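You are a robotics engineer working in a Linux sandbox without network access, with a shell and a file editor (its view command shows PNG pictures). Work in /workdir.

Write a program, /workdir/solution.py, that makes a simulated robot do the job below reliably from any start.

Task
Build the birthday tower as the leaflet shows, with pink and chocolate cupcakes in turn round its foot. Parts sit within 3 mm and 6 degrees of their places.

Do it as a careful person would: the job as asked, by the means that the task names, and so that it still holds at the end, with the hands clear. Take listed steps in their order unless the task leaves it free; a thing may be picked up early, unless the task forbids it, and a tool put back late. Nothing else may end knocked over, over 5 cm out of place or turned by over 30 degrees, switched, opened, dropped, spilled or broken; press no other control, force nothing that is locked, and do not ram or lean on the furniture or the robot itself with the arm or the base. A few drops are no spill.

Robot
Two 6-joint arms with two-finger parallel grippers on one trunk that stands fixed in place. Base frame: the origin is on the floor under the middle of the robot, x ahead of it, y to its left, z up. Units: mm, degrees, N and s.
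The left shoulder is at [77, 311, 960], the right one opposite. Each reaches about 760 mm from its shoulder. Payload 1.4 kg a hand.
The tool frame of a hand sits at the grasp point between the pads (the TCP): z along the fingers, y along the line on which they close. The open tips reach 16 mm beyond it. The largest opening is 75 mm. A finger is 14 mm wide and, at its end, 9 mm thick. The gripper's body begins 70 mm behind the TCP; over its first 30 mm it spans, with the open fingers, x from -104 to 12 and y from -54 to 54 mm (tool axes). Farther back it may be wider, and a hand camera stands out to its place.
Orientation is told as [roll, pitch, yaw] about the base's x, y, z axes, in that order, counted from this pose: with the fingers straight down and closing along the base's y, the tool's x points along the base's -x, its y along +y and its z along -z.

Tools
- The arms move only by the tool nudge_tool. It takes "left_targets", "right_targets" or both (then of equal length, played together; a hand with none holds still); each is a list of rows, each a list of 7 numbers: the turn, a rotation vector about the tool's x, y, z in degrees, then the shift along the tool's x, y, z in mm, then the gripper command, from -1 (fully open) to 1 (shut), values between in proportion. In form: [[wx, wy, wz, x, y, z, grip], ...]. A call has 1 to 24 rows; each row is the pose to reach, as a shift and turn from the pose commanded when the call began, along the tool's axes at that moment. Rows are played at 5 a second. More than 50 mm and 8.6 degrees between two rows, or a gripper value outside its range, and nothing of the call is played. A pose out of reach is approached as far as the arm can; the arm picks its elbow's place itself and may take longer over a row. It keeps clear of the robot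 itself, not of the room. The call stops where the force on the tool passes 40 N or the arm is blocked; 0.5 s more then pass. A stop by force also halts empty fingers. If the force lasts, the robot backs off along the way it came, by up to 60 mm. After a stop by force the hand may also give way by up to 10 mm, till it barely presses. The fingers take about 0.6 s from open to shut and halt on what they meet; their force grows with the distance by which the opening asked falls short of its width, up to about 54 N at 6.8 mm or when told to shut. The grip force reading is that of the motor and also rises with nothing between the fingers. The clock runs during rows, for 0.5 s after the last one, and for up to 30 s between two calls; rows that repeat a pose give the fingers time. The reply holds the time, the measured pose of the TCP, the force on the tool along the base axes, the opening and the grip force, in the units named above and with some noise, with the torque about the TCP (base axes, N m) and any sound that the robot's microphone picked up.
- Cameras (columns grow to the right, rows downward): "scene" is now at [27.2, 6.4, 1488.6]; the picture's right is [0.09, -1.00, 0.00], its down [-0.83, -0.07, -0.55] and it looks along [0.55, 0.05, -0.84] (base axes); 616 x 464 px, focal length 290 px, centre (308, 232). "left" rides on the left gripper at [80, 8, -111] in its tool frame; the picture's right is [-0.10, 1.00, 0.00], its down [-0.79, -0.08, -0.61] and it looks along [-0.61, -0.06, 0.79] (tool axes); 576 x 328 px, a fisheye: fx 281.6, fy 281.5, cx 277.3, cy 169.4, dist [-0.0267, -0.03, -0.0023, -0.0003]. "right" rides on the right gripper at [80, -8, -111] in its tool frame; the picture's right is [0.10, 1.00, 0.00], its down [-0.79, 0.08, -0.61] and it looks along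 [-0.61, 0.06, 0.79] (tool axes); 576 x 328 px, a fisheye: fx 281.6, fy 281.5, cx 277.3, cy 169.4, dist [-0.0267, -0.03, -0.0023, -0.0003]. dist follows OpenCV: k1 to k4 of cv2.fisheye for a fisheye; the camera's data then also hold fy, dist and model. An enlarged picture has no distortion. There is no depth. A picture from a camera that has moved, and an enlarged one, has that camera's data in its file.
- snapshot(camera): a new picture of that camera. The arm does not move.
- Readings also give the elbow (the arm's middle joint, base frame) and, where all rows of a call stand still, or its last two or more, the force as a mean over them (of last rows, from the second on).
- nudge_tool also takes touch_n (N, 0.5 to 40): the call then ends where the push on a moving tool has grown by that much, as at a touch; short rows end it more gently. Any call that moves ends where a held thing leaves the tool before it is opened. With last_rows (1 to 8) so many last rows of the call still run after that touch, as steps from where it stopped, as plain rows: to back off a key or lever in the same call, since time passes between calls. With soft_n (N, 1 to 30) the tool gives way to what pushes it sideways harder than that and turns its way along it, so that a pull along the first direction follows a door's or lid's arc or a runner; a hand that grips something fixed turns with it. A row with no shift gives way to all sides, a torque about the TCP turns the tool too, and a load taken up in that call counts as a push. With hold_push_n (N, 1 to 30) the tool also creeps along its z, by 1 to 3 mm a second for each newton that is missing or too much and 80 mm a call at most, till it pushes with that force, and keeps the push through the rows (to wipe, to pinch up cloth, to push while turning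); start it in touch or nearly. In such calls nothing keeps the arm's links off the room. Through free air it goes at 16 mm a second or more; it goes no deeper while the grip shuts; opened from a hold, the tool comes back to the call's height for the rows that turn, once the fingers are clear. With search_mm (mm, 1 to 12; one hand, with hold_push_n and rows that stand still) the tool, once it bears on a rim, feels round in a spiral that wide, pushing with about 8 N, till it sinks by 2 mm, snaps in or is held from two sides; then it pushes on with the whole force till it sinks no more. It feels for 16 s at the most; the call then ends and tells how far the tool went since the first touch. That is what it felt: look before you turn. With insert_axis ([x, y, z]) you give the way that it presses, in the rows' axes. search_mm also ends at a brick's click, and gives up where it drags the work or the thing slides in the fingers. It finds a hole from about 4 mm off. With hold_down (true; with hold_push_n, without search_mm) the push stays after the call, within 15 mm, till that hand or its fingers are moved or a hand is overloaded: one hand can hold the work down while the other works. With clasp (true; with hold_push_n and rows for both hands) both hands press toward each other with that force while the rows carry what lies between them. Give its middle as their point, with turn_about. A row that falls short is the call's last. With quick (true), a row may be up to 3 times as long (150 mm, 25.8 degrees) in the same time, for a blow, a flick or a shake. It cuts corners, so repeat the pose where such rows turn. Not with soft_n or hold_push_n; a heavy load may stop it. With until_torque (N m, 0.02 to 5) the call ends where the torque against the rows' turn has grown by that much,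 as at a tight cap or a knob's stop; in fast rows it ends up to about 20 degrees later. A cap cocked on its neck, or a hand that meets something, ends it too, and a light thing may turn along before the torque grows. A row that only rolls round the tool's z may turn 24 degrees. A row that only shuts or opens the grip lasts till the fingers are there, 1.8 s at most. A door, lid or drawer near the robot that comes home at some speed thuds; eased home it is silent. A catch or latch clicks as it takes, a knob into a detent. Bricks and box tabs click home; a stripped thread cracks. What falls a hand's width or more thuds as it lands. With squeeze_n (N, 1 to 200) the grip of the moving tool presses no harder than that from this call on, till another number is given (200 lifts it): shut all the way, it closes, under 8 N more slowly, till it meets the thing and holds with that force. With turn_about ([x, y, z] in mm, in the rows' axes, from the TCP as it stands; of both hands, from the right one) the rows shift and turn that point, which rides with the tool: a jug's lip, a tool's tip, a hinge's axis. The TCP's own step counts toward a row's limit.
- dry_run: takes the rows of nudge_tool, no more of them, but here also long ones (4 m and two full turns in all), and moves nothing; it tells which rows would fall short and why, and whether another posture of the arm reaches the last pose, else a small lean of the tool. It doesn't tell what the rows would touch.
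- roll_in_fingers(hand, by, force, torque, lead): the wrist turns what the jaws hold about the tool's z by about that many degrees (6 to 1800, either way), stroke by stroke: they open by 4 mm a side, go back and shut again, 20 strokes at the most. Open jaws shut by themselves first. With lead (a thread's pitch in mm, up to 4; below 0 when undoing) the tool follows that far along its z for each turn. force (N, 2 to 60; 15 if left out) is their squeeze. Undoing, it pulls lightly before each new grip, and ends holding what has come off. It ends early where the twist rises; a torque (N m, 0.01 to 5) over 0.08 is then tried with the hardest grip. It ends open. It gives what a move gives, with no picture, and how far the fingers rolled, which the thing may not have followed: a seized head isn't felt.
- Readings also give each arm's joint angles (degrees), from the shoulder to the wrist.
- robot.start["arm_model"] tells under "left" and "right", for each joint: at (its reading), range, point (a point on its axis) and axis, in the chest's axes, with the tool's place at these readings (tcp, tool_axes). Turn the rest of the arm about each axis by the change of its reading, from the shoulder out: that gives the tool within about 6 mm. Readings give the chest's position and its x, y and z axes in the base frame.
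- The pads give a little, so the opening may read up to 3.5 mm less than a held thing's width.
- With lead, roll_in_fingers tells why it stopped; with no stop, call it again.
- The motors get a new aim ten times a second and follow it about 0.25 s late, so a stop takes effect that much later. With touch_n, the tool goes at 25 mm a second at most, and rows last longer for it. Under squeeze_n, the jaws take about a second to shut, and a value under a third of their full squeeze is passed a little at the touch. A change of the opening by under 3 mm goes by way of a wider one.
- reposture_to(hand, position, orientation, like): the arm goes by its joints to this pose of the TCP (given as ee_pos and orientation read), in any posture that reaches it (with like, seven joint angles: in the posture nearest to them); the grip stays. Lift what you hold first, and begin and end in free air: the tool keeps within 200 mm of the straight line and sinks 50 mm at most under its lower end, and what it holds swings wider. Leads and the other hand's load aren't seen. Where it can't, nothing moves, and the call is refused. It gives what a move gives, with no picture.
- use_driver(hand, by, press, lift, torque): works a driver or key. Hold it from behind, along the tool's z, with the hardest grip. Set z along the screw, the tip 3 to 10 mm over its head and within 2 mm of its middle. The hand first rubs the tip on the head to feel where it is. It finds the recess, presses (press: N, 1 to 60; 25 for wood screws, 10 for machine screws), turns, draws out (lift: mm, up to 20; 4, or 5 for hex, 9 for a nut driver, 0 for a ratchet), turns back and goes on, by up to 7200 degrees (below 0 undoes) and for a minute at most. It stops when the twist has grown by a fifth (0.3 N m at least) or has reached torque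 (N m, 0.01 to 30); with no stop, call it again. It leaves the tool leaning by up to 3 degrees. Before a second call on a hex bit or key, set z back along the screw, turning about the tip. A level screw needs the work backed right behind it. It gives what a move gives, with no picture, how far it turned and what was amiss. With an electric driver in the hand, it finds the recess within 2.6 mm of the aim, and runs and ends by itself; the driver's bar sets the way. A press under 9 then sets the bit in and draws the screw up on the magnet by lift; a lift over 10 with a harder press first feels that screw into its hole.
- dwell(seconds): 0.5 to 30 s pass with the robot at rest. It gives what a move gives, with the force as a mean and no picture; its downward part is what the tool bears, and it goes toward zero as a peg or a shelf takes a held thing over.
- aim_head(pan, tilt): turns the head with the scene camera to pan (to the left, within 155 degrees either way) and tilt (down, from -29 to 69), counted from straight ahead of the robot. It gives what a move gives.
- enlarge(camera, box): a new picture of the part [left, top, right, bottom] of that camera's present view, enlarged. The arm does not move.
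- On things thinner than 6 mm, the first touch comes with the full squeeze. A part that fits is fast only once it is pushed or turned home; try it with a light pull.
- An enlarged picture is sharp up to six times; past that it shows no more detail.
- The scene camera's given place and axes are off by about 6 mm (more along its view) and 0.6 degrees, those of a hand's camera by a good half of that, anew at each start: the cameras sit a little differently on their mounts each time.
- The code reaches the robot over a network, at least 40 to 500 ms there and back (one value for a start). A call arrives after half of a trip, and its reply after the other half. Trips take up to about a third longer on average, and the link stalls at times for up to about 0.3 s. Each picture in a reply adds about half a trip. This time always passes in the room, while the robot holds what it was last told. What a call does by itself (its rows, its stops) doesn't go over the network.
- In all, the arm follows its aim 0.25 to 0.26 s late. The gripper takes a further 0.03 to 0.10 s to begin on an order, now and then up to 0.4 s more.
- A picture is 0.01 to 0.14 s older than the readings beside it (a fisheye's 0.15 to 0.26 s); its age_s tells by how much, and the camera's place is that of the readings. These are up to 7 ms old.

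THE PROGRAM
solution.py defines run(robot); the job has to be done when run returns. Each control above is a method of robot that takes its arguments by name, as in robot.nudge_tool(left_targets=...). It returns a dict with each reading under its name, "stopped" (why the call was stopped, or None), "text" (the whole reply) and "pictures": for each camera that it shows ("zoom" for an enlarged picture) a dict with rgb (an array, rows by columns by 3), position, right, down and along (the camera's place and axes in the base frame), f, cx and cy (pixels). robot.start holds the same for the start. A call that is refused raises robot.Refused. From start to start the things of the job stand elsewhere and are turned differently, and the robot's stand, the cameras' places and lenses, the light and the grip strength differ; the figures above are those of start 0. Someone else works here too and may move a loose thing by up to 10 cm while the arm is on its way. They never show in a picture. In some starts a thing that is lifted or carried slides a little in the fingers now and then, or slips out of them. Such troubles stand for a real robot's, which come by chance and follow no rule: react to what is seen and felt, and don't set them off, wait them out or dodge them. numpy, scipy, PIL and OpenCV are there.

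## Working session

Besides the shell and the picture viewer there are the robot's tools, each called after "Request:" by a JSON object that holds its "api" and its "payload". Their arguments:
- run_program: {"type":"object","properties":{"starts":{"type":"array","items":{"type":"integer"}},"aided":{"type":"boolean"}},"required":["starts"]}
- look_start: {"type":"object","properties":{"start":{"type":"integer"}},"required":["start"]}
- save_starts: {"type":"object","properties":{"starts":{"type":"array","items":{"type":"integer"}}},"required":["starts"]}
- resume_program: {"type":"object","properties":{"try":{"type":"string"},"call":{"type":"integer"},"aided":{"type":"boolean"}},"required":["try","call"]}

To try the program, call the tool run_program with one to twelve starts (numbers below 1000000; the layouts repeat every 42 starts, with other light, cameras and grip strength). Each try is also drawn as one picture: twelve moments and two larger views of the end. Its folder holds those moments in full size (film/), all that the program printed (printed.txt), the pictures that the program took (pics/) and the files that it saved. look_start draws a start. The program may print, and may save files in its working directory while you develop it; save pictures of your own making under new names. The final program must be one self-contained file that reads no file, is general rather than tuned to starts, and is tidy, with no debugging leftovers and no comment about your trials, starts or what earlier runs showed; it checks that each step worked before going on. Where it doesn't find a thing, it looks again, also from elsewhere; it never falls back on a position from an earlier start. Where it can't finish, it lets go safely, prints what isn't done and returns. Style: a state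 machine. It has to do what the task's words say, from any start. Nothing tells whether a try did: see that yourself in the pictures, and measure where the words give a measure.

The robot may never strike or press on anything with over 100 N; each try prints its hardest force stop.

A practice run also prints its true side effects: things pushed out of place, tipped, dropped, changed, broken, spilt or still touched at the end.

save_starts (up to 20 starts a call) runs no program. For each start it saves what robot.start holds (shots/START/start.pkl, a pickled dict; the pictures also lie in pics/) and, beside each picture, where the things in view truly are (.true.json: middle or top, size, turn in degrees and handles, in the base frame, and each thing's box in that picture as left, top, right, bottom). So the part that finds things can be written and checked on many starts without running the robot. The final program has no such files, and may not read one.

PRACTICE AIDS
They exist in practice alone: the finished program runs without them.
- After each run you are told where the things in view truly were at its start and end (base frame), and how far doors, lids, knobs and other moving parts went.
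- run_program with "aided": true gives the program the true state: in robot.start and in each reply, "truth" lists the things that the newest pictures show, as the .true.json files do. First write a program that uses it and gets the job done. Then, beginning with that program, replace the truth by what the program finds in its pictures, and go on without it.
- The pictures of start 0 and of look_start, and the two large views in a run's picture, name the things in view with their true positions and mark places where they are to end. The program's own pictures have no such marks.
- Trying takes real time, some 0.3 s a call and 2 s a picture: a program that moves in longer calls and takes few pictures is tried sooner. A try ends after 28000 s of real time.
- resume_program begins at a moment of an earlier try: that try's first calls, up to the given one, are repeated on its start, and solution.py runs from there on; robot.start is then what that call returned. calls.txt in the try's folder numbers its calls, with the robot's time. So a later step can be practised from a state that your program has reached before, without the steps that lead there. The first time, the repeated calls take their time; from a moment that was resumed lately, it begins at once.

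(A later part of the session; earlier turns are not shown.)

```bash
cd /workdir && cat src/c_models.py src/d_robot.py
```

```text
# ---------------------------------------------------------------- the things

TABLE = 740.0
DECK = 762.0            # top of the stand, and of the rack
STAND_RADIUS = 127.2
RINGS = 98.0 * radial(np.arange(8) * 45)        # odd ones are in line with the pegs
PEGS = 45.25 * radial(45 + np.arange(4) * 90)
PEG_HEIGHT = 16.0
PILLAR_HEIGHT = 95.0
PLATE_RADIUS, PLATE_THICKNESS = 74.9, 4.3
CAKE_WEIGHT = 3.5
RISER = 785.0           # where the cake's plate rests at first
ROSETTES = 28.2 * radial(45 + np.arange(4) * 90)
ROSETTE_HEIGHT = 67.0
ORIGIN = np.zeros(3)


def arc(style, centre, radius, height, angles):
    """A level circle's edge at the given bearings; inward is toward its middle."""
    out = radial(angles).reshape(-1, 3)
    return style, centre + out * radius + UP * height, np.cross(UP, out), -out


def flanks(style, eye, centre, lower, upper, count):
    """Both side edges of a cone that runs between two (radius, height) pairs."""
    (r0, z0), (r1, z1) = lower, upper
    sight = eye - centre
    facing = (r0 + (r1 - r0) * (sight[2] - z0) / (z1 - z0)) / max(norm(sight[:2]), 1)
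    out = radial(bearing(sight) + np.degrees(np.arccos(np.clip(facing, -1, 1))) * np.repeat([-1, 1], count))
    share = np.tile((np.arange(count) + 0.5) / count, 2)[:, None]
    along = out * (r1 - r0) + UP * (z1 - z0)
    return style, centre + out * r0 + UP * z0 + along * share, along / norm(along[0]), -out


def facing(eye, half, count):
    """Bearings on the side of a circle that is turned to the eye."""
    return bearing(eye) + np.linspace(-half, half, count)


def band(style, eye, radius, height, inward, count, half=55):
    """The near side of a level circle, as an edge whose inward is up (+1) or down (-1)."""
    _, points, along, _ = arc(style, ORIGIN, radius, height, facing(eye, half, count))
    return style, points, along, np.tile(UP * inward, (count, 1))


def silhouette(style, eye, profile, angles):
    """The outline of a rounded solid given by (radius, height) circles; angle 0 is its top."""
    radii, heights = np.array(profile, float).T
    side, a = np.cross(UP, radial(bearing(eye))), np.radians(angles)[:, None]
    points = UP * heights.mean() + 0 * a
    for _ in range(2):
        sight = (eye - points) / norm(eye - points, axis=1)[:, None]
        top = np.cross(sight, side)
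        out = top * np.cos(a) + np.cross(top, sight) * np.sin(a)
        best = (norm(out[:, :2], axis=1)[:, None] * radii + out[:, 2:] * heights).argmax(1)
        points = radial(bearing(out)) * radii[best, None] + UP * heights[best, None]
    return style, points, np.cross(out, sight), -out


def stand_model(eye):
    lit = 'light', 1, 'cool', 0
    angles = np.arange(0, 360, 3.0)
    toward = radial(angles) @ eye
    edges = [arc(('blue', 1, 'blue', 0), ORIGIN, STAND_RADIUS, -0.3, angles[toward < 118]),
             arc(('blue', 1, 'blue', 0), ORIGIN, STAND_RADIUS, -2.3, angles[toward > 132])]
    angles = np.arange(0, 360, 10.0)
    for ring in RINGS:
        toward = radial(angles) @ (eye - ring)
        edges += [arc(lit, ring, 24.0, 5.2, angles[toward - 23 > 0.3 * eye[2]]),
                  arc(lit, ring, 19.3, 0.0, angles[18 - toward > 0.3 * eye[2]])]
    for peg in PEGS:
        edges += [flanks(('light', -1, 'cool', 0), eye, peg, (4.3, 1), (4.3, 11.5), 7),
                  arc(lit, peg, 2.35, PEG_HEIGHT, bearing(eye - peg) + np.linspace(-80, 80, 7))]
    return edges


def pillar_model(eye):
    side = 'yellow', 1, 'any', 0.4
    edges = [flanks(side, eye, ORIGIN, (9, 14), (9, 82), 14),
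             flanks(side, eye, ORIGIN, (10.4, 0.5), (10.4, 6), 2),
             flanks(side, eye, ORIGIN, (10.4, 89), (10.4, 94), 2)]
    for height, outward in ((0, -1), (PILLAR_HEIGHT, 1)):
        if (eye[2] - height) * outward > 0.15 * norm(eye):
            edges += [arc(('light', 0, 'any', 0.2), ORIGIN, 10.45, height, facing(eye, 165, 18)),
                      arc(('light', -1, 'any', 0.2), ORIGIN, 6.0, height, facing(eye, 120, 9))]
        else:
            edges.append(band(('yellow', 1, 'warm', 0.25), eye, 10.45, height, -outward, 12))
    return edges


def candle_model(eye):
    stripe, holder = ('blue', 1, 'blue', 0.15), ('yellow', -1, 'white', 0.25)
    heights = 9.0 + 7.0 * np.arange(8) + 0.34 * (-1) ** np.arange(8)
    edges = [flanks(('blue', 1, 'cool', 0.2), eye, ORIGIN, (3.7, low), (3.7, low + 5.5), 3) for low in heights[::2]]
    edges += [band(stripe, eye, 3.7, heights[k], (-1) ** k, 5) for k in range(7)]
    return edges + [flanks(holder, eye, ORIGIN, (7.1, 2), (7.1, 8), 3), band(('light', 0, 'any', 0.25), eye, 7.05, 0, 1, 5)]


def wrapper(style, eye, count):
    return [flanks(style, eye, ORIGIN, (17.9, 1), (22.8, 21.5), count), band(style, eye, 17.3, 0, 1, 2 * count)]


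def pink_model(eye):
    return wrapper(('blue', 0, 'any', 0.6), eye, 4) + [
        band(('blue', -1, 'warm', 0.35), eye, 22.9, 23.1, 1, 26, 95),
        silhouette(('rosy', 1, 'pink', 1.3), eye, [(18.4, 33.3), (17, 40.8), (9.8, 48.7)], np.arange(0, 360, 13.0))]


def chocolate_model(eye):
    return wrapper(('light', -1, 'dark', 0.45), eye, 6) + [
        band(('light', 1, 'dark', 0.5), eye, 22.8, 24.0, 1, 8),
        silhouette(('light', -1, 'dark', 1.0), eye, [(22.9, 23.5), (20.8, 28.7), (16.5, 41), (8.2, 49.6)],
                   np.arange(-100, 101, 8.0))]


def cake_model(eye):
    rim, half = ('light', 0, 'any', 0.2), np.degrees(np.arccos(PLATE_RADIUS / norm(eye[:2]).clip(80)))
    far = bearing(eye) + np.linspace(half, 360 - half, 50)
    edges = [band(rim, eye, PLATE_RADIUS, 0, 1, 50, half),
             flanks(('yellow', 1, 'any', 0.3), eye, ORIGIN, (49.6, 20), (49.6, 40), 8)]
    if eye[2] < 0:
        edges += [flanks(('light', -1, 'any', 0.3), eye, peg, (4.3, -1), (4.3, -6), 4) for peg in PEGS]
        edges += [arc(rim, ORIGIN, PLATE_RADIUS, 0, far)]
    else:
        edges += shaded(lambda _: [arc(rim, ORIGIN, PLATE_RADIUS, PLATE_THICKNESS, far)], [0, 0, 56, 5, 62])(eye)
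        edges += [band(('rosy', 1, 'pink', 0.8), eye, 53.9, 7.4, 1, 16, 0.9 * half)]
    if eye[2] < 90:
        return edges + [band(rim, eye, PLATE_RADIUS, PLATE_THICKNESS, -1, 50, half),
                        flanks(('light', -1, 'dark', 0.4), eye, ORIGIN, (50.5, 53), (50.2, 58), 4)]
    edges += [silhouette(('light', -1, 'dark', 0.4), eye, [(50.2, 59.5), (48, 62.7)], np.arange(-85, 86, 6.0))]
    for rosette in ROSETTES:
        edges += [arc(('rosy', 1, 'pink', 0.6), rosette, 10.5, 64.4, np.arange(0, 360, 24)),
                  arc(('light', -1, 'any', 0.3), rosette, 3.85, ROSETTE_HEIGHT, np.arange(0, 360, 30))]
    return edges


def gripped(model, held, squash=1):
    """A part's model in the frame of the tool that holds it, narrowed by the squeeze of the fingers."""
    scale = np.array([1, squash, 1])
    return lambda eye: [(style, (held @ points) * scale, along @ held.R.T, inward @ held.R.T)
                        for style, points, along, inward in model(held.inv() @ (eye / scale))]


def shaded(model, cylinders):
    """A model without the points that upright cylinders (x, y, radius, bottom, top) hide."""
    cylinders = np.reshape(cylinders, (-1, 5))

    def in_sight(eye, points):
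        way, offset = (eye - points)[:, None], points[:, None, :2] - cylinders[:, :2]
        ends = np.sort(np.clip((cylinders[:, 3:] - points[:, None, 2:]) / way[..., 2:], 0, 1))
        nearest = -(offset * way[..., :2]).sum(-1) / (way[..., :2] ** 2).sum(-1)
        offset += np.clip(nearest, ends[..., 0], ends[..., 1])[..., None] * way[..., :2]
        return ((norm(offset, axis=-1) > cylinders[:, 2] + 1) | (ends[..., 0] == ends[..., 1])).all(1)

    return lambda eye: [(style, *(array[seen] for array in edge))
                        for style, *edge in model(eye) for seen in [in_sight(eye, edge[0])]]


def sunk(model):
    """A model without the edge of its foot, which a ring hides."""
    return lambda eye: [edge for edge in model(eye) if edge[1][:, 2].max() > 0]


def fingers_model(gap):
    """The outline of both fingertips in the tool's frame, as the hand's camera sees it."""
    def model(_):
        edges, share = [], np.linspace(0.1, 0.9, 8)[:, None]
        for side in (-1, 1):
            corners = FINGERTIP * [1, side, 1] + [0, side * gap / 2, 0]
            for start, end in zip(corners, corners[1:]):
                points = start + share * (end - start)
                along = np.tile((end - start) / norm(end - start), (len(share), 1))
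                edges.append((('light', -1, 'dark', 0), points, along, corners.mean(0) - points))
        return edges
    return model


FINGERTIP = np.array([[-11.0, -0.4, 3.7], [-2.0, -0.2, 14.7], [5.0, 0.3, 16.7], [5.0, 3.7, 16.7], [5.0, 6.5, 0.7]])
FINGER_HULL = np.array([[7, -1, 18], [7, 6, 18], [-7, -1, 18], [7, 35, -48], [-95, -1, -48], [7, -1, -70]])


@dataclass(eq=False)
class Kind:
    """A sort of part, round about its z axis, with its origin where it bears on its seat."""
    name: str
    hand: str
    model: object
    bodies: list            # (radius, bottom, top) of the cylinders that enclose it
    colour: str
    marks: np.ndarray       # points that show its colour
    rest: float             # the height at which it stands at first
    seats: np.ndarray       # its places on the stand, or on the cake
    plunge: float           # how far it sinks into a seat
    waist: float            # the height at which it is gripped
    width: float
    squeeze: float
    pitch: float = 0.0      # the lean of the hand that suits it best
    soft: bool = False

    def grips(self, gap):
        return -(13 if self.soft else 3.5) < gap - self.width < 3

    @property
    def gaps(self):
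        """The opening of the fingers when they hold it, and when they are clear of it."""
        return self.width - 7 * self.soft, self.width + 13

    @property
    def radius(self):
        return max(body[0] for body in self.bodies)

    @property
    def middle(self):
        return UP * self.bodies[-1][2] / 2

    def hull(self, pose):
        return pose @ np.concatenate([radius * radial(np.arange(0, 360, 30)) + UP * height
                                      for radius, *ends in self.bodies for height in ends])


ICING = np.r_[9 * radial(np.arange(0, 360, 60)) + UP * 39, [UP * 45]]
PILLAR = Kind('pillar', 'right', pillar_model, [(10.5, 0, PILLAR_HEIGHT)], 'gold', np.outer(np.arange(6, 70, 9), UP),
              rest=DECK, seats=PEGS, plunge=PEG_HEIGHT, waist=66, width=18, squeeze=30, pitch=30)
PINK = Kind('pink cupcake', 'left', pink_model, [(19, 0, 9), (23, 9, 31), (18, 31, 43), (11, 43, 51)], 'pink', ICING,
            rest=TABLE + 4, seats=RINGS[::2], plunge=5.2, waist=22, width=45.3, squeeze=4, pitch=25, soft=True)
CHOCOLATE = replace(PINK, name='chocolate cupcake', model=chocolate_model, colour='brown',
                    marks=np.r_[ICING, ICING - UP * 15], seats=RINGS[1::2])
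CAKE = Kind('cake', 'right', cake_model, [(50, -9, 0), (PLATE_RADIUS, 0, 4), (57, 4, 11), (53, 11, 62), (39, 62, 67)],
            'brown', 45 * radial(np.arange(0, 360, 30)) + UP * 60,
            rest=RISER, seats=UP[None] * PILLAR_HEIGHT, plunge=9, waist=2, width=PLATE_THICKNESS, squeeze=200)
CANDLE = Kind('candle', 'right', candle_model, [(2, -17, 0), (7, 0, 9), (4, 9, 66)], 'blue', np.outer(np.arange(6, 56, 3.6), UP),
              rest=DECK, seats=ROSETTES + UP * ROSETTE_HEIGHT, plunge=17, waist=40, width=8, squeeze=20, pitch=32)
STEPS = [PILLAR, PINK, CHOCOLATE, CAKE, CANDLE]


# ---------------------------------------------------------------- cameras and arms

class Setback(Exception):
    """A step didn't work as planned; it may be tried again."""


class Gauge:
    """A Kalman filter over the errors of the joints, shoulders and camera mounts, and the stand's place."""

    JOINTS = {'left': slice(0, 6), 'right': slice(18, 24)}
    SHOULDERS = {'left': slice(6, 12), 'right': slice(24, 30)}
    MOUNTS = {'left': slice(12, 18), 'right': slice(30, 36), 'scene': slice(36, 42)}
    STAND = slice(42, 45)
    JOINT_SCATTER = 0.08

    def __init__(self):
        arm = [1.5, 1.5, 1.5, 3, 3, 3] + [5, 4, 3, 0.4, 0.7, 0.01] + [2.2, 2.2, 6, 0.3, 0.3, 0.3]
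        self.spread = np.diag(np.square(arm + arm + [5, 5, 9, 0.6, 0.6, 0.6] + [100, 100, 45]))
        self.state = np.zeros(len(self.spread))

    def stand(self, state=None):
        x, y, yaw = (self.state if state is None else state)[self.STAND]
        return upright(x, y, DECK, yaw)

    def shift_stand(self, pose, doubt):
        self.state[self.STAND] = [*pose.p[:2], pose.yaw]
        self.spread[self.STAND, self.STAND] += np.eye(3) * doubt ** 2

    def learn(self, misfit, information, joints=None):
        """Takes in one sighting; misfit(state) is the step from the expected pose to the seen one."""
        state = self.state
        for _ in range(3):
            miss = misfit(state)
            slope = np.array([miss - misfit(state + d) for d in np.eye(len(state)) * 1e-3]).T / 1e-3
            noise = np.linalg.inv(information + np.eye(6) * 1e-4) + np.diag([0.2] * 3 + [0.05] * 3) ** 2
            if joints:
                noise += slope[:, joints] @ slope[:, joints].T * self.JOINT_SCATTER ** 2
            gain = self.spread @ slope.T @ np.linalg.inv(slope @ self.spread @ slope.T + noise)
            state = self.state + gain @ (miss + slope @ (state - self.state))
        self.state, self.spread = state, self.spread - gain @ slope @ self.spread
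        if joints:
            self.spread[joints, joints] += np.eye(6) * 0.02 ** 2


class Camera:
    NARROWEST = 110     # pixels that an enlarged picture spans at the least

    def __init__(self, robot, gauge, name, picture):
        self.robot, self.gauge, self.name = robot, gauge, name
        self.lens, self.cast = picture, colour_cast(picture)
        self.mount = camera_pose(picture)

    def eye(self, state=None):
        errors = (self.gauge.state if state is None else state)[Gauge.MOUNTS[self.name]]
        return self.mount @ Pose().moved(errors)

    def look(self, centres, radius):
        """An enlarged view of the balls of this radius round the given points."""
        points = np.reshape(centres, (-1, 1, 3)) + radius * np.r_[np.eye(3), -np.eye(3)]
        pixels = to_pixels(self.lens, self.eye().inv() @ points.reshape(-1, 3))
        frame = np.array(self.lens['rgb'].shape[1::-1])
        low, high = np.clip([pixels.min(0), pixels.max(0)], 0, frame)
        size = np.minimum(np.clip((high - low).max(), self.NARROWEST, 420), frame)
        corner = np.clip((low + high - size) / 2, 0, frame - size)
        reply = self.robot.enlarge(camera=self.name, box=[int(v) for v in (*corner, *(corner + size))])
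        return View(reply['pictures']['zoom'], self.eye(), self.cast)

    def panorama(self):
        """The whole table in one sharp view, stitched from enlargements of evened brightness."""
        tile = np.array(self.lens['rgb'].shape[1::-1]) // 4
        corner = (to_pixels(self.lens, self.eye().inv() @ [480, -30, TABLE + 30]) - tile * [1.5, 1]).astype(int)
        boxes = [np.r_[corner + tile * [i, j], corner + tile * [i + 1, j + 1]] for j in range(2) for i in range(3)]
        pictures = [self.robot.enlarge(camera=self.name, box=box.tolist())['pictures']['zoom'] for box in boxes]
        tiles = [picture['rgb'] + 1.0 for picture in pictures]
        for k in (0, 2, 3, 4, 5):
            seam = tiles[k - 3][-1] / tiles[k][0] if k > 2 else tiles[1][:, -(k > 0)] / tiles[k][:, -(k == 0)]
            tiles[k] *= np.median(seam)
        rgb = np.vstack([np.hstack(tiles[:3]), np.hstack(tiles[3:])])
        return View({**pictures[0], 'rgb': rgb}, self.eye(), self.cast)

    def learn_stand(self, sighting):
        seen = sighting.outline.view.pose.inv() @ sighting.pose
        self.gauge.learn(lambda state: self.gauge.stand(state).step_to(self.eye(state) @ seen),
                         sighting.information, Gauge.JOINTS.get(self.name))


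class Arm(Camera):
    """An arm with its camera. Poses are true ones: joint errors and friction are made up for."""

    FRICTION = np.array([0.24, 0.72, 0.62, 0.5, 0.45, 0.33])    # degrees that a moving joint trails
    BACKLASH = np.array([0.13, 0.05, 0.05, 0.07, 0.03, 0.07])
    GIVE = np.degrees(1e-3 / np.array([80.0, 80, 80, 10, 10, 10]))    # degrees per N mm
    OPENING = 75.0
    NARROWEST = 300

    def __init__(self, robot, gauge, name):
        super().__init__(robot, gauge, name, robot.start['pictures'][name])
        self.kinematics = Kinematics(robot.start['arm_model'][name], np.array(robot.start['chest position']))
        self.base = self.kinematics.base
        self.motors, self.play, self.sag = None, np.zeros(6), np.zeros(6)
        self.grip, self.load, self.calibrated = -1.0, None, False
        self.read(robot.start)
        self.command = self.reading
        self.mount = self.reading.inv() @ self.mount

    def read(self, reply):
        turn = Rotation.from_euler('xyz', reply[self.name + '_orientation'], degrees=True).as_matrix()
        self.reading = Pose(reply[self.name + '_ee_pos'], turn @ FINGERS_DOWN)
        self.gap = reply[self.name + '_finger_gap']
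        motors = self.kinematics.joints(self.reading)
        if self.motors is not None:
            self.play = np.clip(self.play + motors - self.motors, -self.BACKLASH, self.BACKLASH)
        self.motors = motors

    def joints(self, state=None):
        return self.motors - self.play + (self.gauge.state if state is None else state)[Gauge.JOINTS[self.name]]

    def shoulder(self, state=None):
        """The slight displacement of the whole arm."""
        errors = (self.gauge.state if state is None else state)[Gauge.SHOULDERS[self.name]]
        return Pose(self.base).moved(errors) @ Pose(-self.base)

    def solve(self, p, R):
        back = self.shoulder().inv()
        return self.kinematics.solve(back @ p, back.R @ R)

    @property
    def pose(self):
        return self.shoulder() @ self.kinematics.tool(self.joints())

    def eye(self, state=None):
        return self.shoulder(state) @ self.kinematics.tool(self.joints(state)) @ super().eye(state)

    def look(self, centres, radius):
        view = super().look(centres, radius)
        for side in (-1, 1):
            view.cover(self.pose @ ((FINGER_HULL + [0, self.gap / 2, 0]) * [1, side, 1]))
        return view

    def learn_fingers(self):
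        """Finds where the camera sits from the open fingertips; False if they don't stand out."""
        model, tool = fingers_model(self.gap), self.pose
        view = super().look(tool @ [[0, -40, 10], [0, 40, 10]], 18)
        outline = Outline(view, model, tool)
        shifts = (grid(9, 1) + UP * np.arange(-18, 19, 3)[:, None, None]).reshape(-1, 3) @ view.pose.R.T
        guess = tool + shifts[outline.match(tool @ outline.points + shifts[:, None], 3).argmax()]
        sighting = Sighting(view, model, guess, [5, 5, 9, 0.3, 0.3, 0.3], (6, 4, 3), tool)
        if sighting.share < 0.6:
            return False
        seen = view.pose.inv() @ sighting.pose
        self.gauge.learn(lambda state: tool.step_to(tool @ Camera.eye(self, state) @ seen), sighting.information)
        return True

    def droop(self, joints):
        """How far the joints must be led to bear the carried load, which is (weight, place in the tool)."""
        if self.load is None:
            return np.zeros(6)
        tool, points, axes = self.kinematics.chain(joints)
        return self.GIVE * (np.cross(axes, tool @ self.load[1] - points) @ UP) * self.load[0]

    def send(self, aims):
        """Plays a list of commanded joint angles, in rows short enough for the robot."""
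        poses, last = [], self.command
        for aim in aims:
            step = last.step_to(self.kinematics.tool(aim))
            count = int(max(norm(step[:3]) / 48, norm(step[3:]) / 8.3)) + 1
            poses += [last.moved(step * (k + 1) / count) for k in range(count)]
            last = poses[-1]
        for first in range(0, len(poses), 24):
            batch = poses[first:first + 24]
            moves = [self.command.inv() @ pose for pose in batch]
            rows = [[*map(float, rotvec(m.R)), *map(float, m.p), float(self.grip)] for m in moves]
            self.command = batch[-1]
            trouble = self.play_rows(rows)
            if trouble:
                raise Setback(f'the {self.name} arm was held up: {trouble}')

    def play_rows(self, rows, **options):
        """Returns what kept the arm from following the rows, if anything did."""
        reply = self.robot.nudge_tool(**{self.name + '_targets': rows}, **options)
        self.read(reply)
        miss = self.kinematics.tool(self.motors + self.droop(self.motors)).step_to(self.command)
        trouble = reply['stopped'] or (norm(miss[:3]) > 45 or norm(miss[3:]) > 12) and 'out of reach'
        if trouble:
            note('trouble', trouble, miss, len(rows), self.motors)
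            self.command, self.sag = self.reading, np.zeros(6)
        return trouble

    def follow(self, path, free=True):
        """Runs through true joint angles, leading each joint by its friction the way it moves."""
        start = self.joints()
        anchor, way, aims = start.copy(), np.zeros(6), []
        for index, joints in enumerate(path):
            ahead = path[min(index + 1, len(path) - 1)]
            moving = abs(ahead - anchor) > 0.06
            way[moving], anchor[moving] = np.sign(ahead - anchor)[moving], ahead[moving]
            lead = self.sag + self.droop(joints)
            if not index:
                aims.append(self.motors + lead + 0.8 * self.FRICTION * way)
            travel = joints - start - self.play + (self.BACKLASH + self.FRICTION) * way
            aims.append(self.motors + lead + travel * abs(way))
        self.send(aims)
        if free:
            self.sag += 0.5 * abs(way) * (aims[-1] - self.motors - lead - self.FRICTION * way)

    def move(self, *goals, speed=180.0, free=True):
        """Goes through these poses in straight, eased moves."""
        path, start = [], self.pose
        for goal in goals:
            step = start.step_to(goal)
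            seconds = max(norm(step[:3]) / speed, norm(step[3:]) / 28)
            if seconds > 0.004 or goal is goals[-1]:
                ticks = np.linspace(0, 1, int(5 * seconds) + 3)[1:]
                joints, room = self.solve(*between(start, goal, ticks ** 2 * (3 - 2 * ticks)))
                if room.min() < -8:
                    raise Setback(f'the {self.name} arm cannot reach there')
                path, start = path + list(joints), goal
        self.follow(path, free)

    def settle(self, goal, point=ORIGIN, tolerance=0.8, tries=7):
        """Brings a point of the tool to its goal, moving the few joints that do it most surely."""
        goal, weights = self.shoulder().inv() @ goal, np.array([1, 1, 0.6, 0.8, 0.8, 0.4])
        for _ in range(tries):
            tool, points, axes = self.kinematics.chain(self.joints())
            miss = weights * np.r_[goal @ point - tool @ point, tool.step_to(goal)[3:]]
            if norm(miss[:3]) < tolerance and norm(miss[3:]) < 0.9:
                return
            slope = weights[:, None] * np.c_[np.radians(np.cross(axes, tool @ point - points)), axes].T
            options = []
            for subset in range(1, 64):
                used = slope * (subset >> np.arange(6) & 1)
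                turn = np.linalg.lstsq(used, miss, rcond=None)[0]
                cost = ((miss - used @ turn) ** 2).sum() + ((0.1 * used) ** 2).sum() + 0.05 * turn @ turn
                options.append((cost, turn))
            turn = min(options, key=lambda option: option[0])[1]
            count = int(abs(turn).max() / 0.5) + 2
            self.follow(self.joints() + turn * np.arange(1, count + 1)[:, None] / count)

    def set_gap(self, gap, squeeze=200):
        self.grip = 1 - 2 * gap / self.OPENING
        self.play_rows([[0] * 6 + [self.grip]] * 2, squeeze_n=squeeze)

    def relax(self):
        """Stops pushing on whatever the hand bears against."""
        self.send([self.motors + self.sag + self.droop(self.joints())])

    def rehome(self, pose):
        """Goes to a pose in free air by an absolute command, from which later rows are counted."""
        joints = self.kinematics.joints(pose)
        angles = Rotation.from_matrix(pose.R @ FINGERS_DOWN).as_euler('xyz', degrees=True)
        self.read(self.robot.reposture_to(hand=self.name, position=pose.p.tolist(), orientation=angles.tolist(),
                                          like=np.insert(joints, 2, 0).tolist()))
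        self.command, self.sag = pose, np.zeros(6)
```

```bash
cd /workdir && cat src/e_find.py src/f_space.py
```

```text
# ---------------------------------------------------------------- finding things

STANDING = [8, 8, 1.0, 0.2, 0.2, 10]        # slack of a thing that stands on a known level
WORKSPACE = grid(640, 4) + [500, -30, 0]
WORKSPACE = WORKSPACE[abs(WORKSPACE[:, 0] - 500) < 290]


def peaks(places, scores, least, apart, count=12):
    """Indices of the best places that lie some way from each other."""
    scores, chosen = scores.copy(), []
    while len(chosen) < count and (scores > least).any():
        chosen.append(scores.argmax())
        scores[norm(places - places[chosen[-1]], axis=1) < apart] = 0
    return chosen


def colour_share(view, colour, places, marks):
    pixels = view.project(places[:, None] + marks)
    return (sample(view.colours[colour], pixels) * view.shows(pixels)).mean(1)


def best_sighting(view, model, guesses, slack, reaches=(8, 5, 3, 2)):
    return max((Sighting(view, model, guess, slack, reaches) for guess in guesses), key=lambda s: s.share)


def spot(view, kind, places):
    """Sightings of the parts of a kind that stand upright near any of these places, best first."""
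    found, turns = [], range(0, 90, 9) if kind is CAKE else (0,)
    scores = colour_share(view, kind.colour, places, kind.marks)
    places, scores = places[scores > 0.2], scores[scores > 0.2]
    scores -= colour_share(view, kind.colour, places, kind.middle + (1.5 * kind.radius + 8) * radial(np.arange(0, 360, 30)))
    for index in peaks(places, scores, 0.15, max(kind.radius, 12)):
        guesses = sweep(view, kind.model, Pose(places[index]), 9 + 0.25 * kind.radius, 2, turns, 2)
        found.append(best_sighting(view, kind.model, guesses, STANDING))
    kept = []
    for sighting in sorted(found, key=lambda s: -s.share):
        if sighting.share > 0.5 and all(norm(sighting.pose.p - s.pose.p) > max(1.8 * kind.radius, 18) for s in kept):
            kept.append(sighting)
    return kept


def spot_stand(view, model, yaw):
    """The stand anywhere on the table, within 45 degrees of this turn; or None."""
    places, ring = WORKSPACE + UP * DECK, radial(np.arange(0, 360, 15))
    scores = colour_share(view, 'blue', places, 122 * ring) - colour_share(view, 'blue', places, 140 * ring)
    guesses = [guess for index in peaks(places, scores, 0.2, 100, 2) for half in (-45, 0)
               for guess in sweep(view, model, upright(*places[index], yaw + half), 8, 2, range(0, 45, 3), 1)]
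    sighting = guesses and best_sighting(view, model, guesses, [20, 20, 10, 0.7, 0.7, 10], (8, 6, 4, 3, 2))
    return sighting if sighting and sighting.share > 0.5 else None


# ---------------------------------------------------------------- room to move

# The hand as balls (x, y, z, radius) in the tool's frame; a finger's y is counted from its pad.
FINGER_BALLS = np.array([[x, r, z, r] for x, z, r in [
    (4.5, 13.5, 3), (-1, 13.5, 3), (4, 6, 3.7), (-6, 6, 3.5), (3, -2, 4.3), (-6, -2, 4.3), (-16, -2, 3.5),
    (1, -12, 6), (-12, -12, 6), (-25, -14, 5), (-1, -24, 8.5), (-18, -26, 8.5), (-36, -28, 7), (-5, -40, 12.5),
    (-30, -42, 12.5), (-55, -48, 12.5), (-5, -56, 12.5), (-30, -56, 12.5), (-78, -50, 12.5), (-26, -14, 3),
    (-36, -24, 3), (-46, -34, 4), (-57, -38, 4), (-68, -39, 4), (-79, -40, 4)]])
BODY_BALLS = np.array([[x, y, -74, 12] for x in (-92, -69, -46, -23, 0) for y in (-28, 0, 28)] + [
    [-44, 0, -104, 29], [-44, 0, -132, 29], [-44, 0, -166, 33], [-88, 0, -98, 18],
    [88, 0, -122, 23], [58, 0, -120, 12], [30, 0, -120, 12]], float)


def hand_balls(gaps):
    """The hand with its fingers at one opening or at several."""
    finger = np.concatenate([FINGER_BALLS + [0, gap / 2, 0, 0] for gap in np.atleast_1d(gaps)])
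    return np.r_[finger, finger * [1, -1, 1, 1], BODY_BALLS]


def block(centre, radius, bottom, top, half=(0, 0), yaw=0.0):
    """An upright obstacle: a rectangle of the given half sides, widened all round by `radius`."""
    return [*centre[:2], *radial(yaw)[:2], *half, radius, bottom, top]


def clearance(balls, blocks):
    """The least distance from each set of balls to any block."""
    least = np.full(balls.shape[:-2], 999.0)
    for x, y, c, s, length, width, radius, bottom, top in blocks:
        dx, dy = balls[..., 0] - x, balls[..., 1] - y
        aside = np.hypot(np.maximum(abs(c * dx + s * dy) - length, 0),
                         np.maximum(abs(c * dy - s * dx) - width, 0)) - radius
        above = np.maximum(balls[..., 2] - top, bottom - balls[..., 2])
        apart = np.hypot(np.maximum(aside, 0), np.maximum(above, 0)) + np.minimum(np.maximum(aside, above), 0)
        least = np.minimum(least, (apart - balls[..., 3]).min(-1))
    return least


def assess(arm, p, R, balls, blocks):
    """For arrays of tool poses: the millimetres to the nearest obstacle and the degrees to a limit."""
    joints, room = arm.solve(p, R)
    centres = np.concatenate([p[..., None, :] + balls[:, :3] @ R.swapaxes(-1, -2),
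                              arm.kinematics.wrist_points(joints, p, R)], -2)
    radii = np.broadcast_to(np.r_[balls[:, 3], 38, 40][:, None], (*centres.shape[:-1], 1))
    return clearance(np.concatenate([centres, radii], -1), blocks), room


def merit(arm, stations, gaps, blocks):
    """How comfortable the worst pose in each row of stations is; below zero it won't do."""
    p, R = np.array([[s.p for s in row] for row in stations]), np.array([[s.R for s in row] for row in stations])
    worth = arm.solve(p, R)[1].min(1) - 3
    reached = worth > 0
    clear = assess(arm, p[reached], R[reached], hand_balls(gaps), blocks)[0].min(1)
    worth[reached] = np.minimum(worth[reached], clear - 2)
    return np.minimum(worth, 8)


def hiddenness(eyes, points, blocks):
    """For each eye, the share of the points that something hides from it."""
    lines = points[:, None] + (eyes[:, None, None] - points[:, None]) * np.linspace(0.1, 0.8, 12)[:, None]
    return (clearance(np.concatenate([lines, np.full((*lines.shape[:-1], 1), 5.0)], -1), blocks) < 0).mean(1)


def route(arm, goal, balls, blocks):
    """The shortest clear way to a pose, by way of up to two raised or drawn-in poses."""
    start = arm.pose
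    ends = np.array([start.p, goal.p])
    slack = assess(arm, ends, np.array([start.R, goal.R]), balls, blocks)[0] - 1.5
    least_room = min(3, arm.solve(start.p, start.R)[1] - 1)

    @cache
    def is_clear(first, second, margin):
        p, R = between(first, second, np.linspace(0, 1, int(norm(second.p - first.p) / 12) + 6))
        needed = np.minimum((slack + (margin - 8) / 48 * norm(p[:, None] - ends, axis=2)).min(1), margin)
        joints, room = arm.solve(p, R)
        return (room.min() > least_room and abs(np.diff(joints, axis=0)).max() < 45
                and (assess(arm, p, R, balls, blocks)[0] > needed).all())

    def vias(pose):
        inward = radial(bearing(arm.base - pose.p))
        return [pose + (UP * rise + inward * pull) for rise in (0, 30, 60, 100, 150, 200) for pull in (0, 50, 110)]

    def length(way):
        return sum(norm(b.p - a.p) for a, b in zip(way, way[1:]))

    ways = sorted(([start, a, b, goal] for a, b in product(vias(start), vias(goal))), key=length)
    for margin, way in product((20, 10), ways):
        if all(is_clear(way[leg], way[leg + 1], margin) for leg in (0, 2, 1)):
            return way[1:]
    raise Setback(f'the {arm.name} arm finds no clear way')


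# ---------------------------------------------------------------- what stands on the table

@dataclass(eq=False)
class Part:
    kind: Kind
    pose: Pose              # in the base frame while it is loose, in the stand's once it is seated
    seat: int = None

    def balls(self, held):
        """Balls that fill it, in the frame of the tool that holds it."""
        balls = []
        for radius, bottom, top in self.kind.bodies:
            size = min(radius, max((top - bottom) / 2, 4))
            ring = (radius - size) * radial(np.arange(0, 360, 360 if radius == size else 20))
            for height in np.linspace(bottom + size, top - size, int((top - bottom) / size / 2) + 1):
                balls += [[*point, size] for point in held @ (ring + UP * height)]
        return np.array(balls)


class Layout:
    """The parts, the stand and the things round them, as last seen."""

    def __init__(self, gauge):
        self.gauge, self.parts = gauge, []
        self.fixtures, self.front, self.back = {}, None, None

    def loose(self, kind):
        return [part for part in self.parts if part.kind is kind and part.seat is None]

    def seated(self, *kinds):
        return [part for part in self.parts if part.kind in kinds and part.seat is not None]

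    def vacant(self, kind):
        return sorted(set(range(len(kind.seats))) - {part.seat for part in self.seated(kind)})

    def pose(self, part):
        return part.pose if part.seat is None else self.gauge.stand() @ part.pose

    def support(self, kind):
        return self.pose(self.seated(CAKE)[0]) if kind is CANDLE else self.gauge.stand()

    def blocks(self, *without):
        stand = self.gauge.stand()
        blocks = [block(ORIGIN, 2000, 0, TABLE), block(stand.p, STAND_RADIUS, TABLE, DECK)]
        blocks += [block(peg, 4.3, DECK, DECK + PEG_HEIGHT) for peg in stand @ PEGS[self.vacant(PILLAR)]]
        blocks += [entry for entries in self.fixtures.values() for entry in entries]
        for part in self.parts:
            pose = self.pose(part)
            if part not in without:
                blocks += [block(pose.p, radius, pose.p[2] + low, pose.p[2] + high) for radius, low, high in part.kind.bodies]
        return blocks

    def hide(self, view):
        """Marks what the loose parts hide in a view."""
        for part in self.parts:
            if part.seat is None:
                view.cover(part.kind.hull(part.pose))
        return view

    def among_seated(self, model, pose=Pose(), *without):
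        """A model at this pose on the stand, less what the seated parts hide of it."""
        return shaded(model, [[x, y, radius, z + low, z + high] for part in self.seated(*STEPS) if part not in without
                              for x, y, z in [pose.inv() @ part.pose.p] for radius, low, high in part.kind.bodies])

    def note_fixtures(self, view):
        """Places the rack, the tray and the riser under their parts, and marks what else is near."""
        pillars, candles, cakes, cupcakes = (np.array([part.pose.p for kind in kinds for part in self.loose(kind)])
                                             for kinds in ([PILLAR], [CANDLE], [CAKE], [PINK, CHOCOLATE]))
        rack = upright(*(pillars.mean(0) + candles.mean(0)) / 2, bearing(pillars.mean(0) - candles.mean(0)))
        tray = upright(*cupcakes.mean(0), bearing(np.linalg.svd(cupcakes - cupcakes.mean(0))[2][0]))
        self.front = min(candles[:, 0].min(), cupcakes[:, 0].min()) - 25
        cells = grid(360, 14) + [*cakes[0, :2], TABLE + 5]
        cells = cells[(cells[:, 1] < cakes[0, 1] - 90) & (cells[:, 0] > self.front + 25)]
        view.cover(rack @ np.array(list(product((-55, 55), (-110, 110), (-22, 0)))))
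        pixels = self.hide(view).project(cells)
        light, tint = (sample(cv2.blur(image, (5, 5)), pixels) for image in (
            view.tints['light'], np.hypot(view.tints['blue'], 1.5 * view.tints['rosy'])))
        cluttered = view.shows(pixels) & ((tint > 0.11) | (light < np.median(light) - 0.8))
        self.fixtures = {
            'rack': [block(rack.p, 0, TABLE, DECK, (45, 100), rack.yaw)]
                    + [block(peg, 4.5, DECK, DECK + PEG_HEIGHT) for peg in pillars],
            'tray': [block(tray.p, 0, TABLE, TABLE + 5, (162, 90), tray.yaw)],
            'riser': [block(cakes[0], 36, TABLE, RISER), block(cakes[0], 50, TABLE, TABLE + 4)],
            'leaflet': [block([max(self.gauge.stand().p[0], cakes[0, 0] - 70) + 220, 0], 0, TABLE, 1000, (50, 150))],
            'clutter': [block(cell, 10, TABLE, TABLE + 160) for cell in cells[cluttered]]}

    def berth(self):
        """Where the stand is best within reach of both arms, on the table and clear of the rest."""
        here = self.gauge.stand().p * [1, 1, 0]
        places = here + grid(160, 10)
        places = places[places[:, 0] >= min(self.front + 110, here[0])]
        others = self.fixtures['rack'] + self.fixtures['tray'] + self.fixtures['riser'] + [
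            block(part.pose.p, part.kind.radius, 0, 0) for part in self.parts if part.seat is None]
        way = here + (places - here)[:, None] * np.linspace(0, 1, 6)[:, None]
        balls = np.concatenate([way, np.full((*way.shape[:2], 1), STAND_RADIUS)], -1)
        clear = clearance(balls[:, :, None], [[*entry[:7], -1, 1] for entry in others])
        cost = norm(places - [440, 0, 0], axis=1) + 4 * np.maximum(28 - clear[:, -1], 0)
        cost += 1000 * (clear.min(1) < min(clear[0, 0] - 2, 15))
        return places[cost.argmin()] + UP * DECK
```

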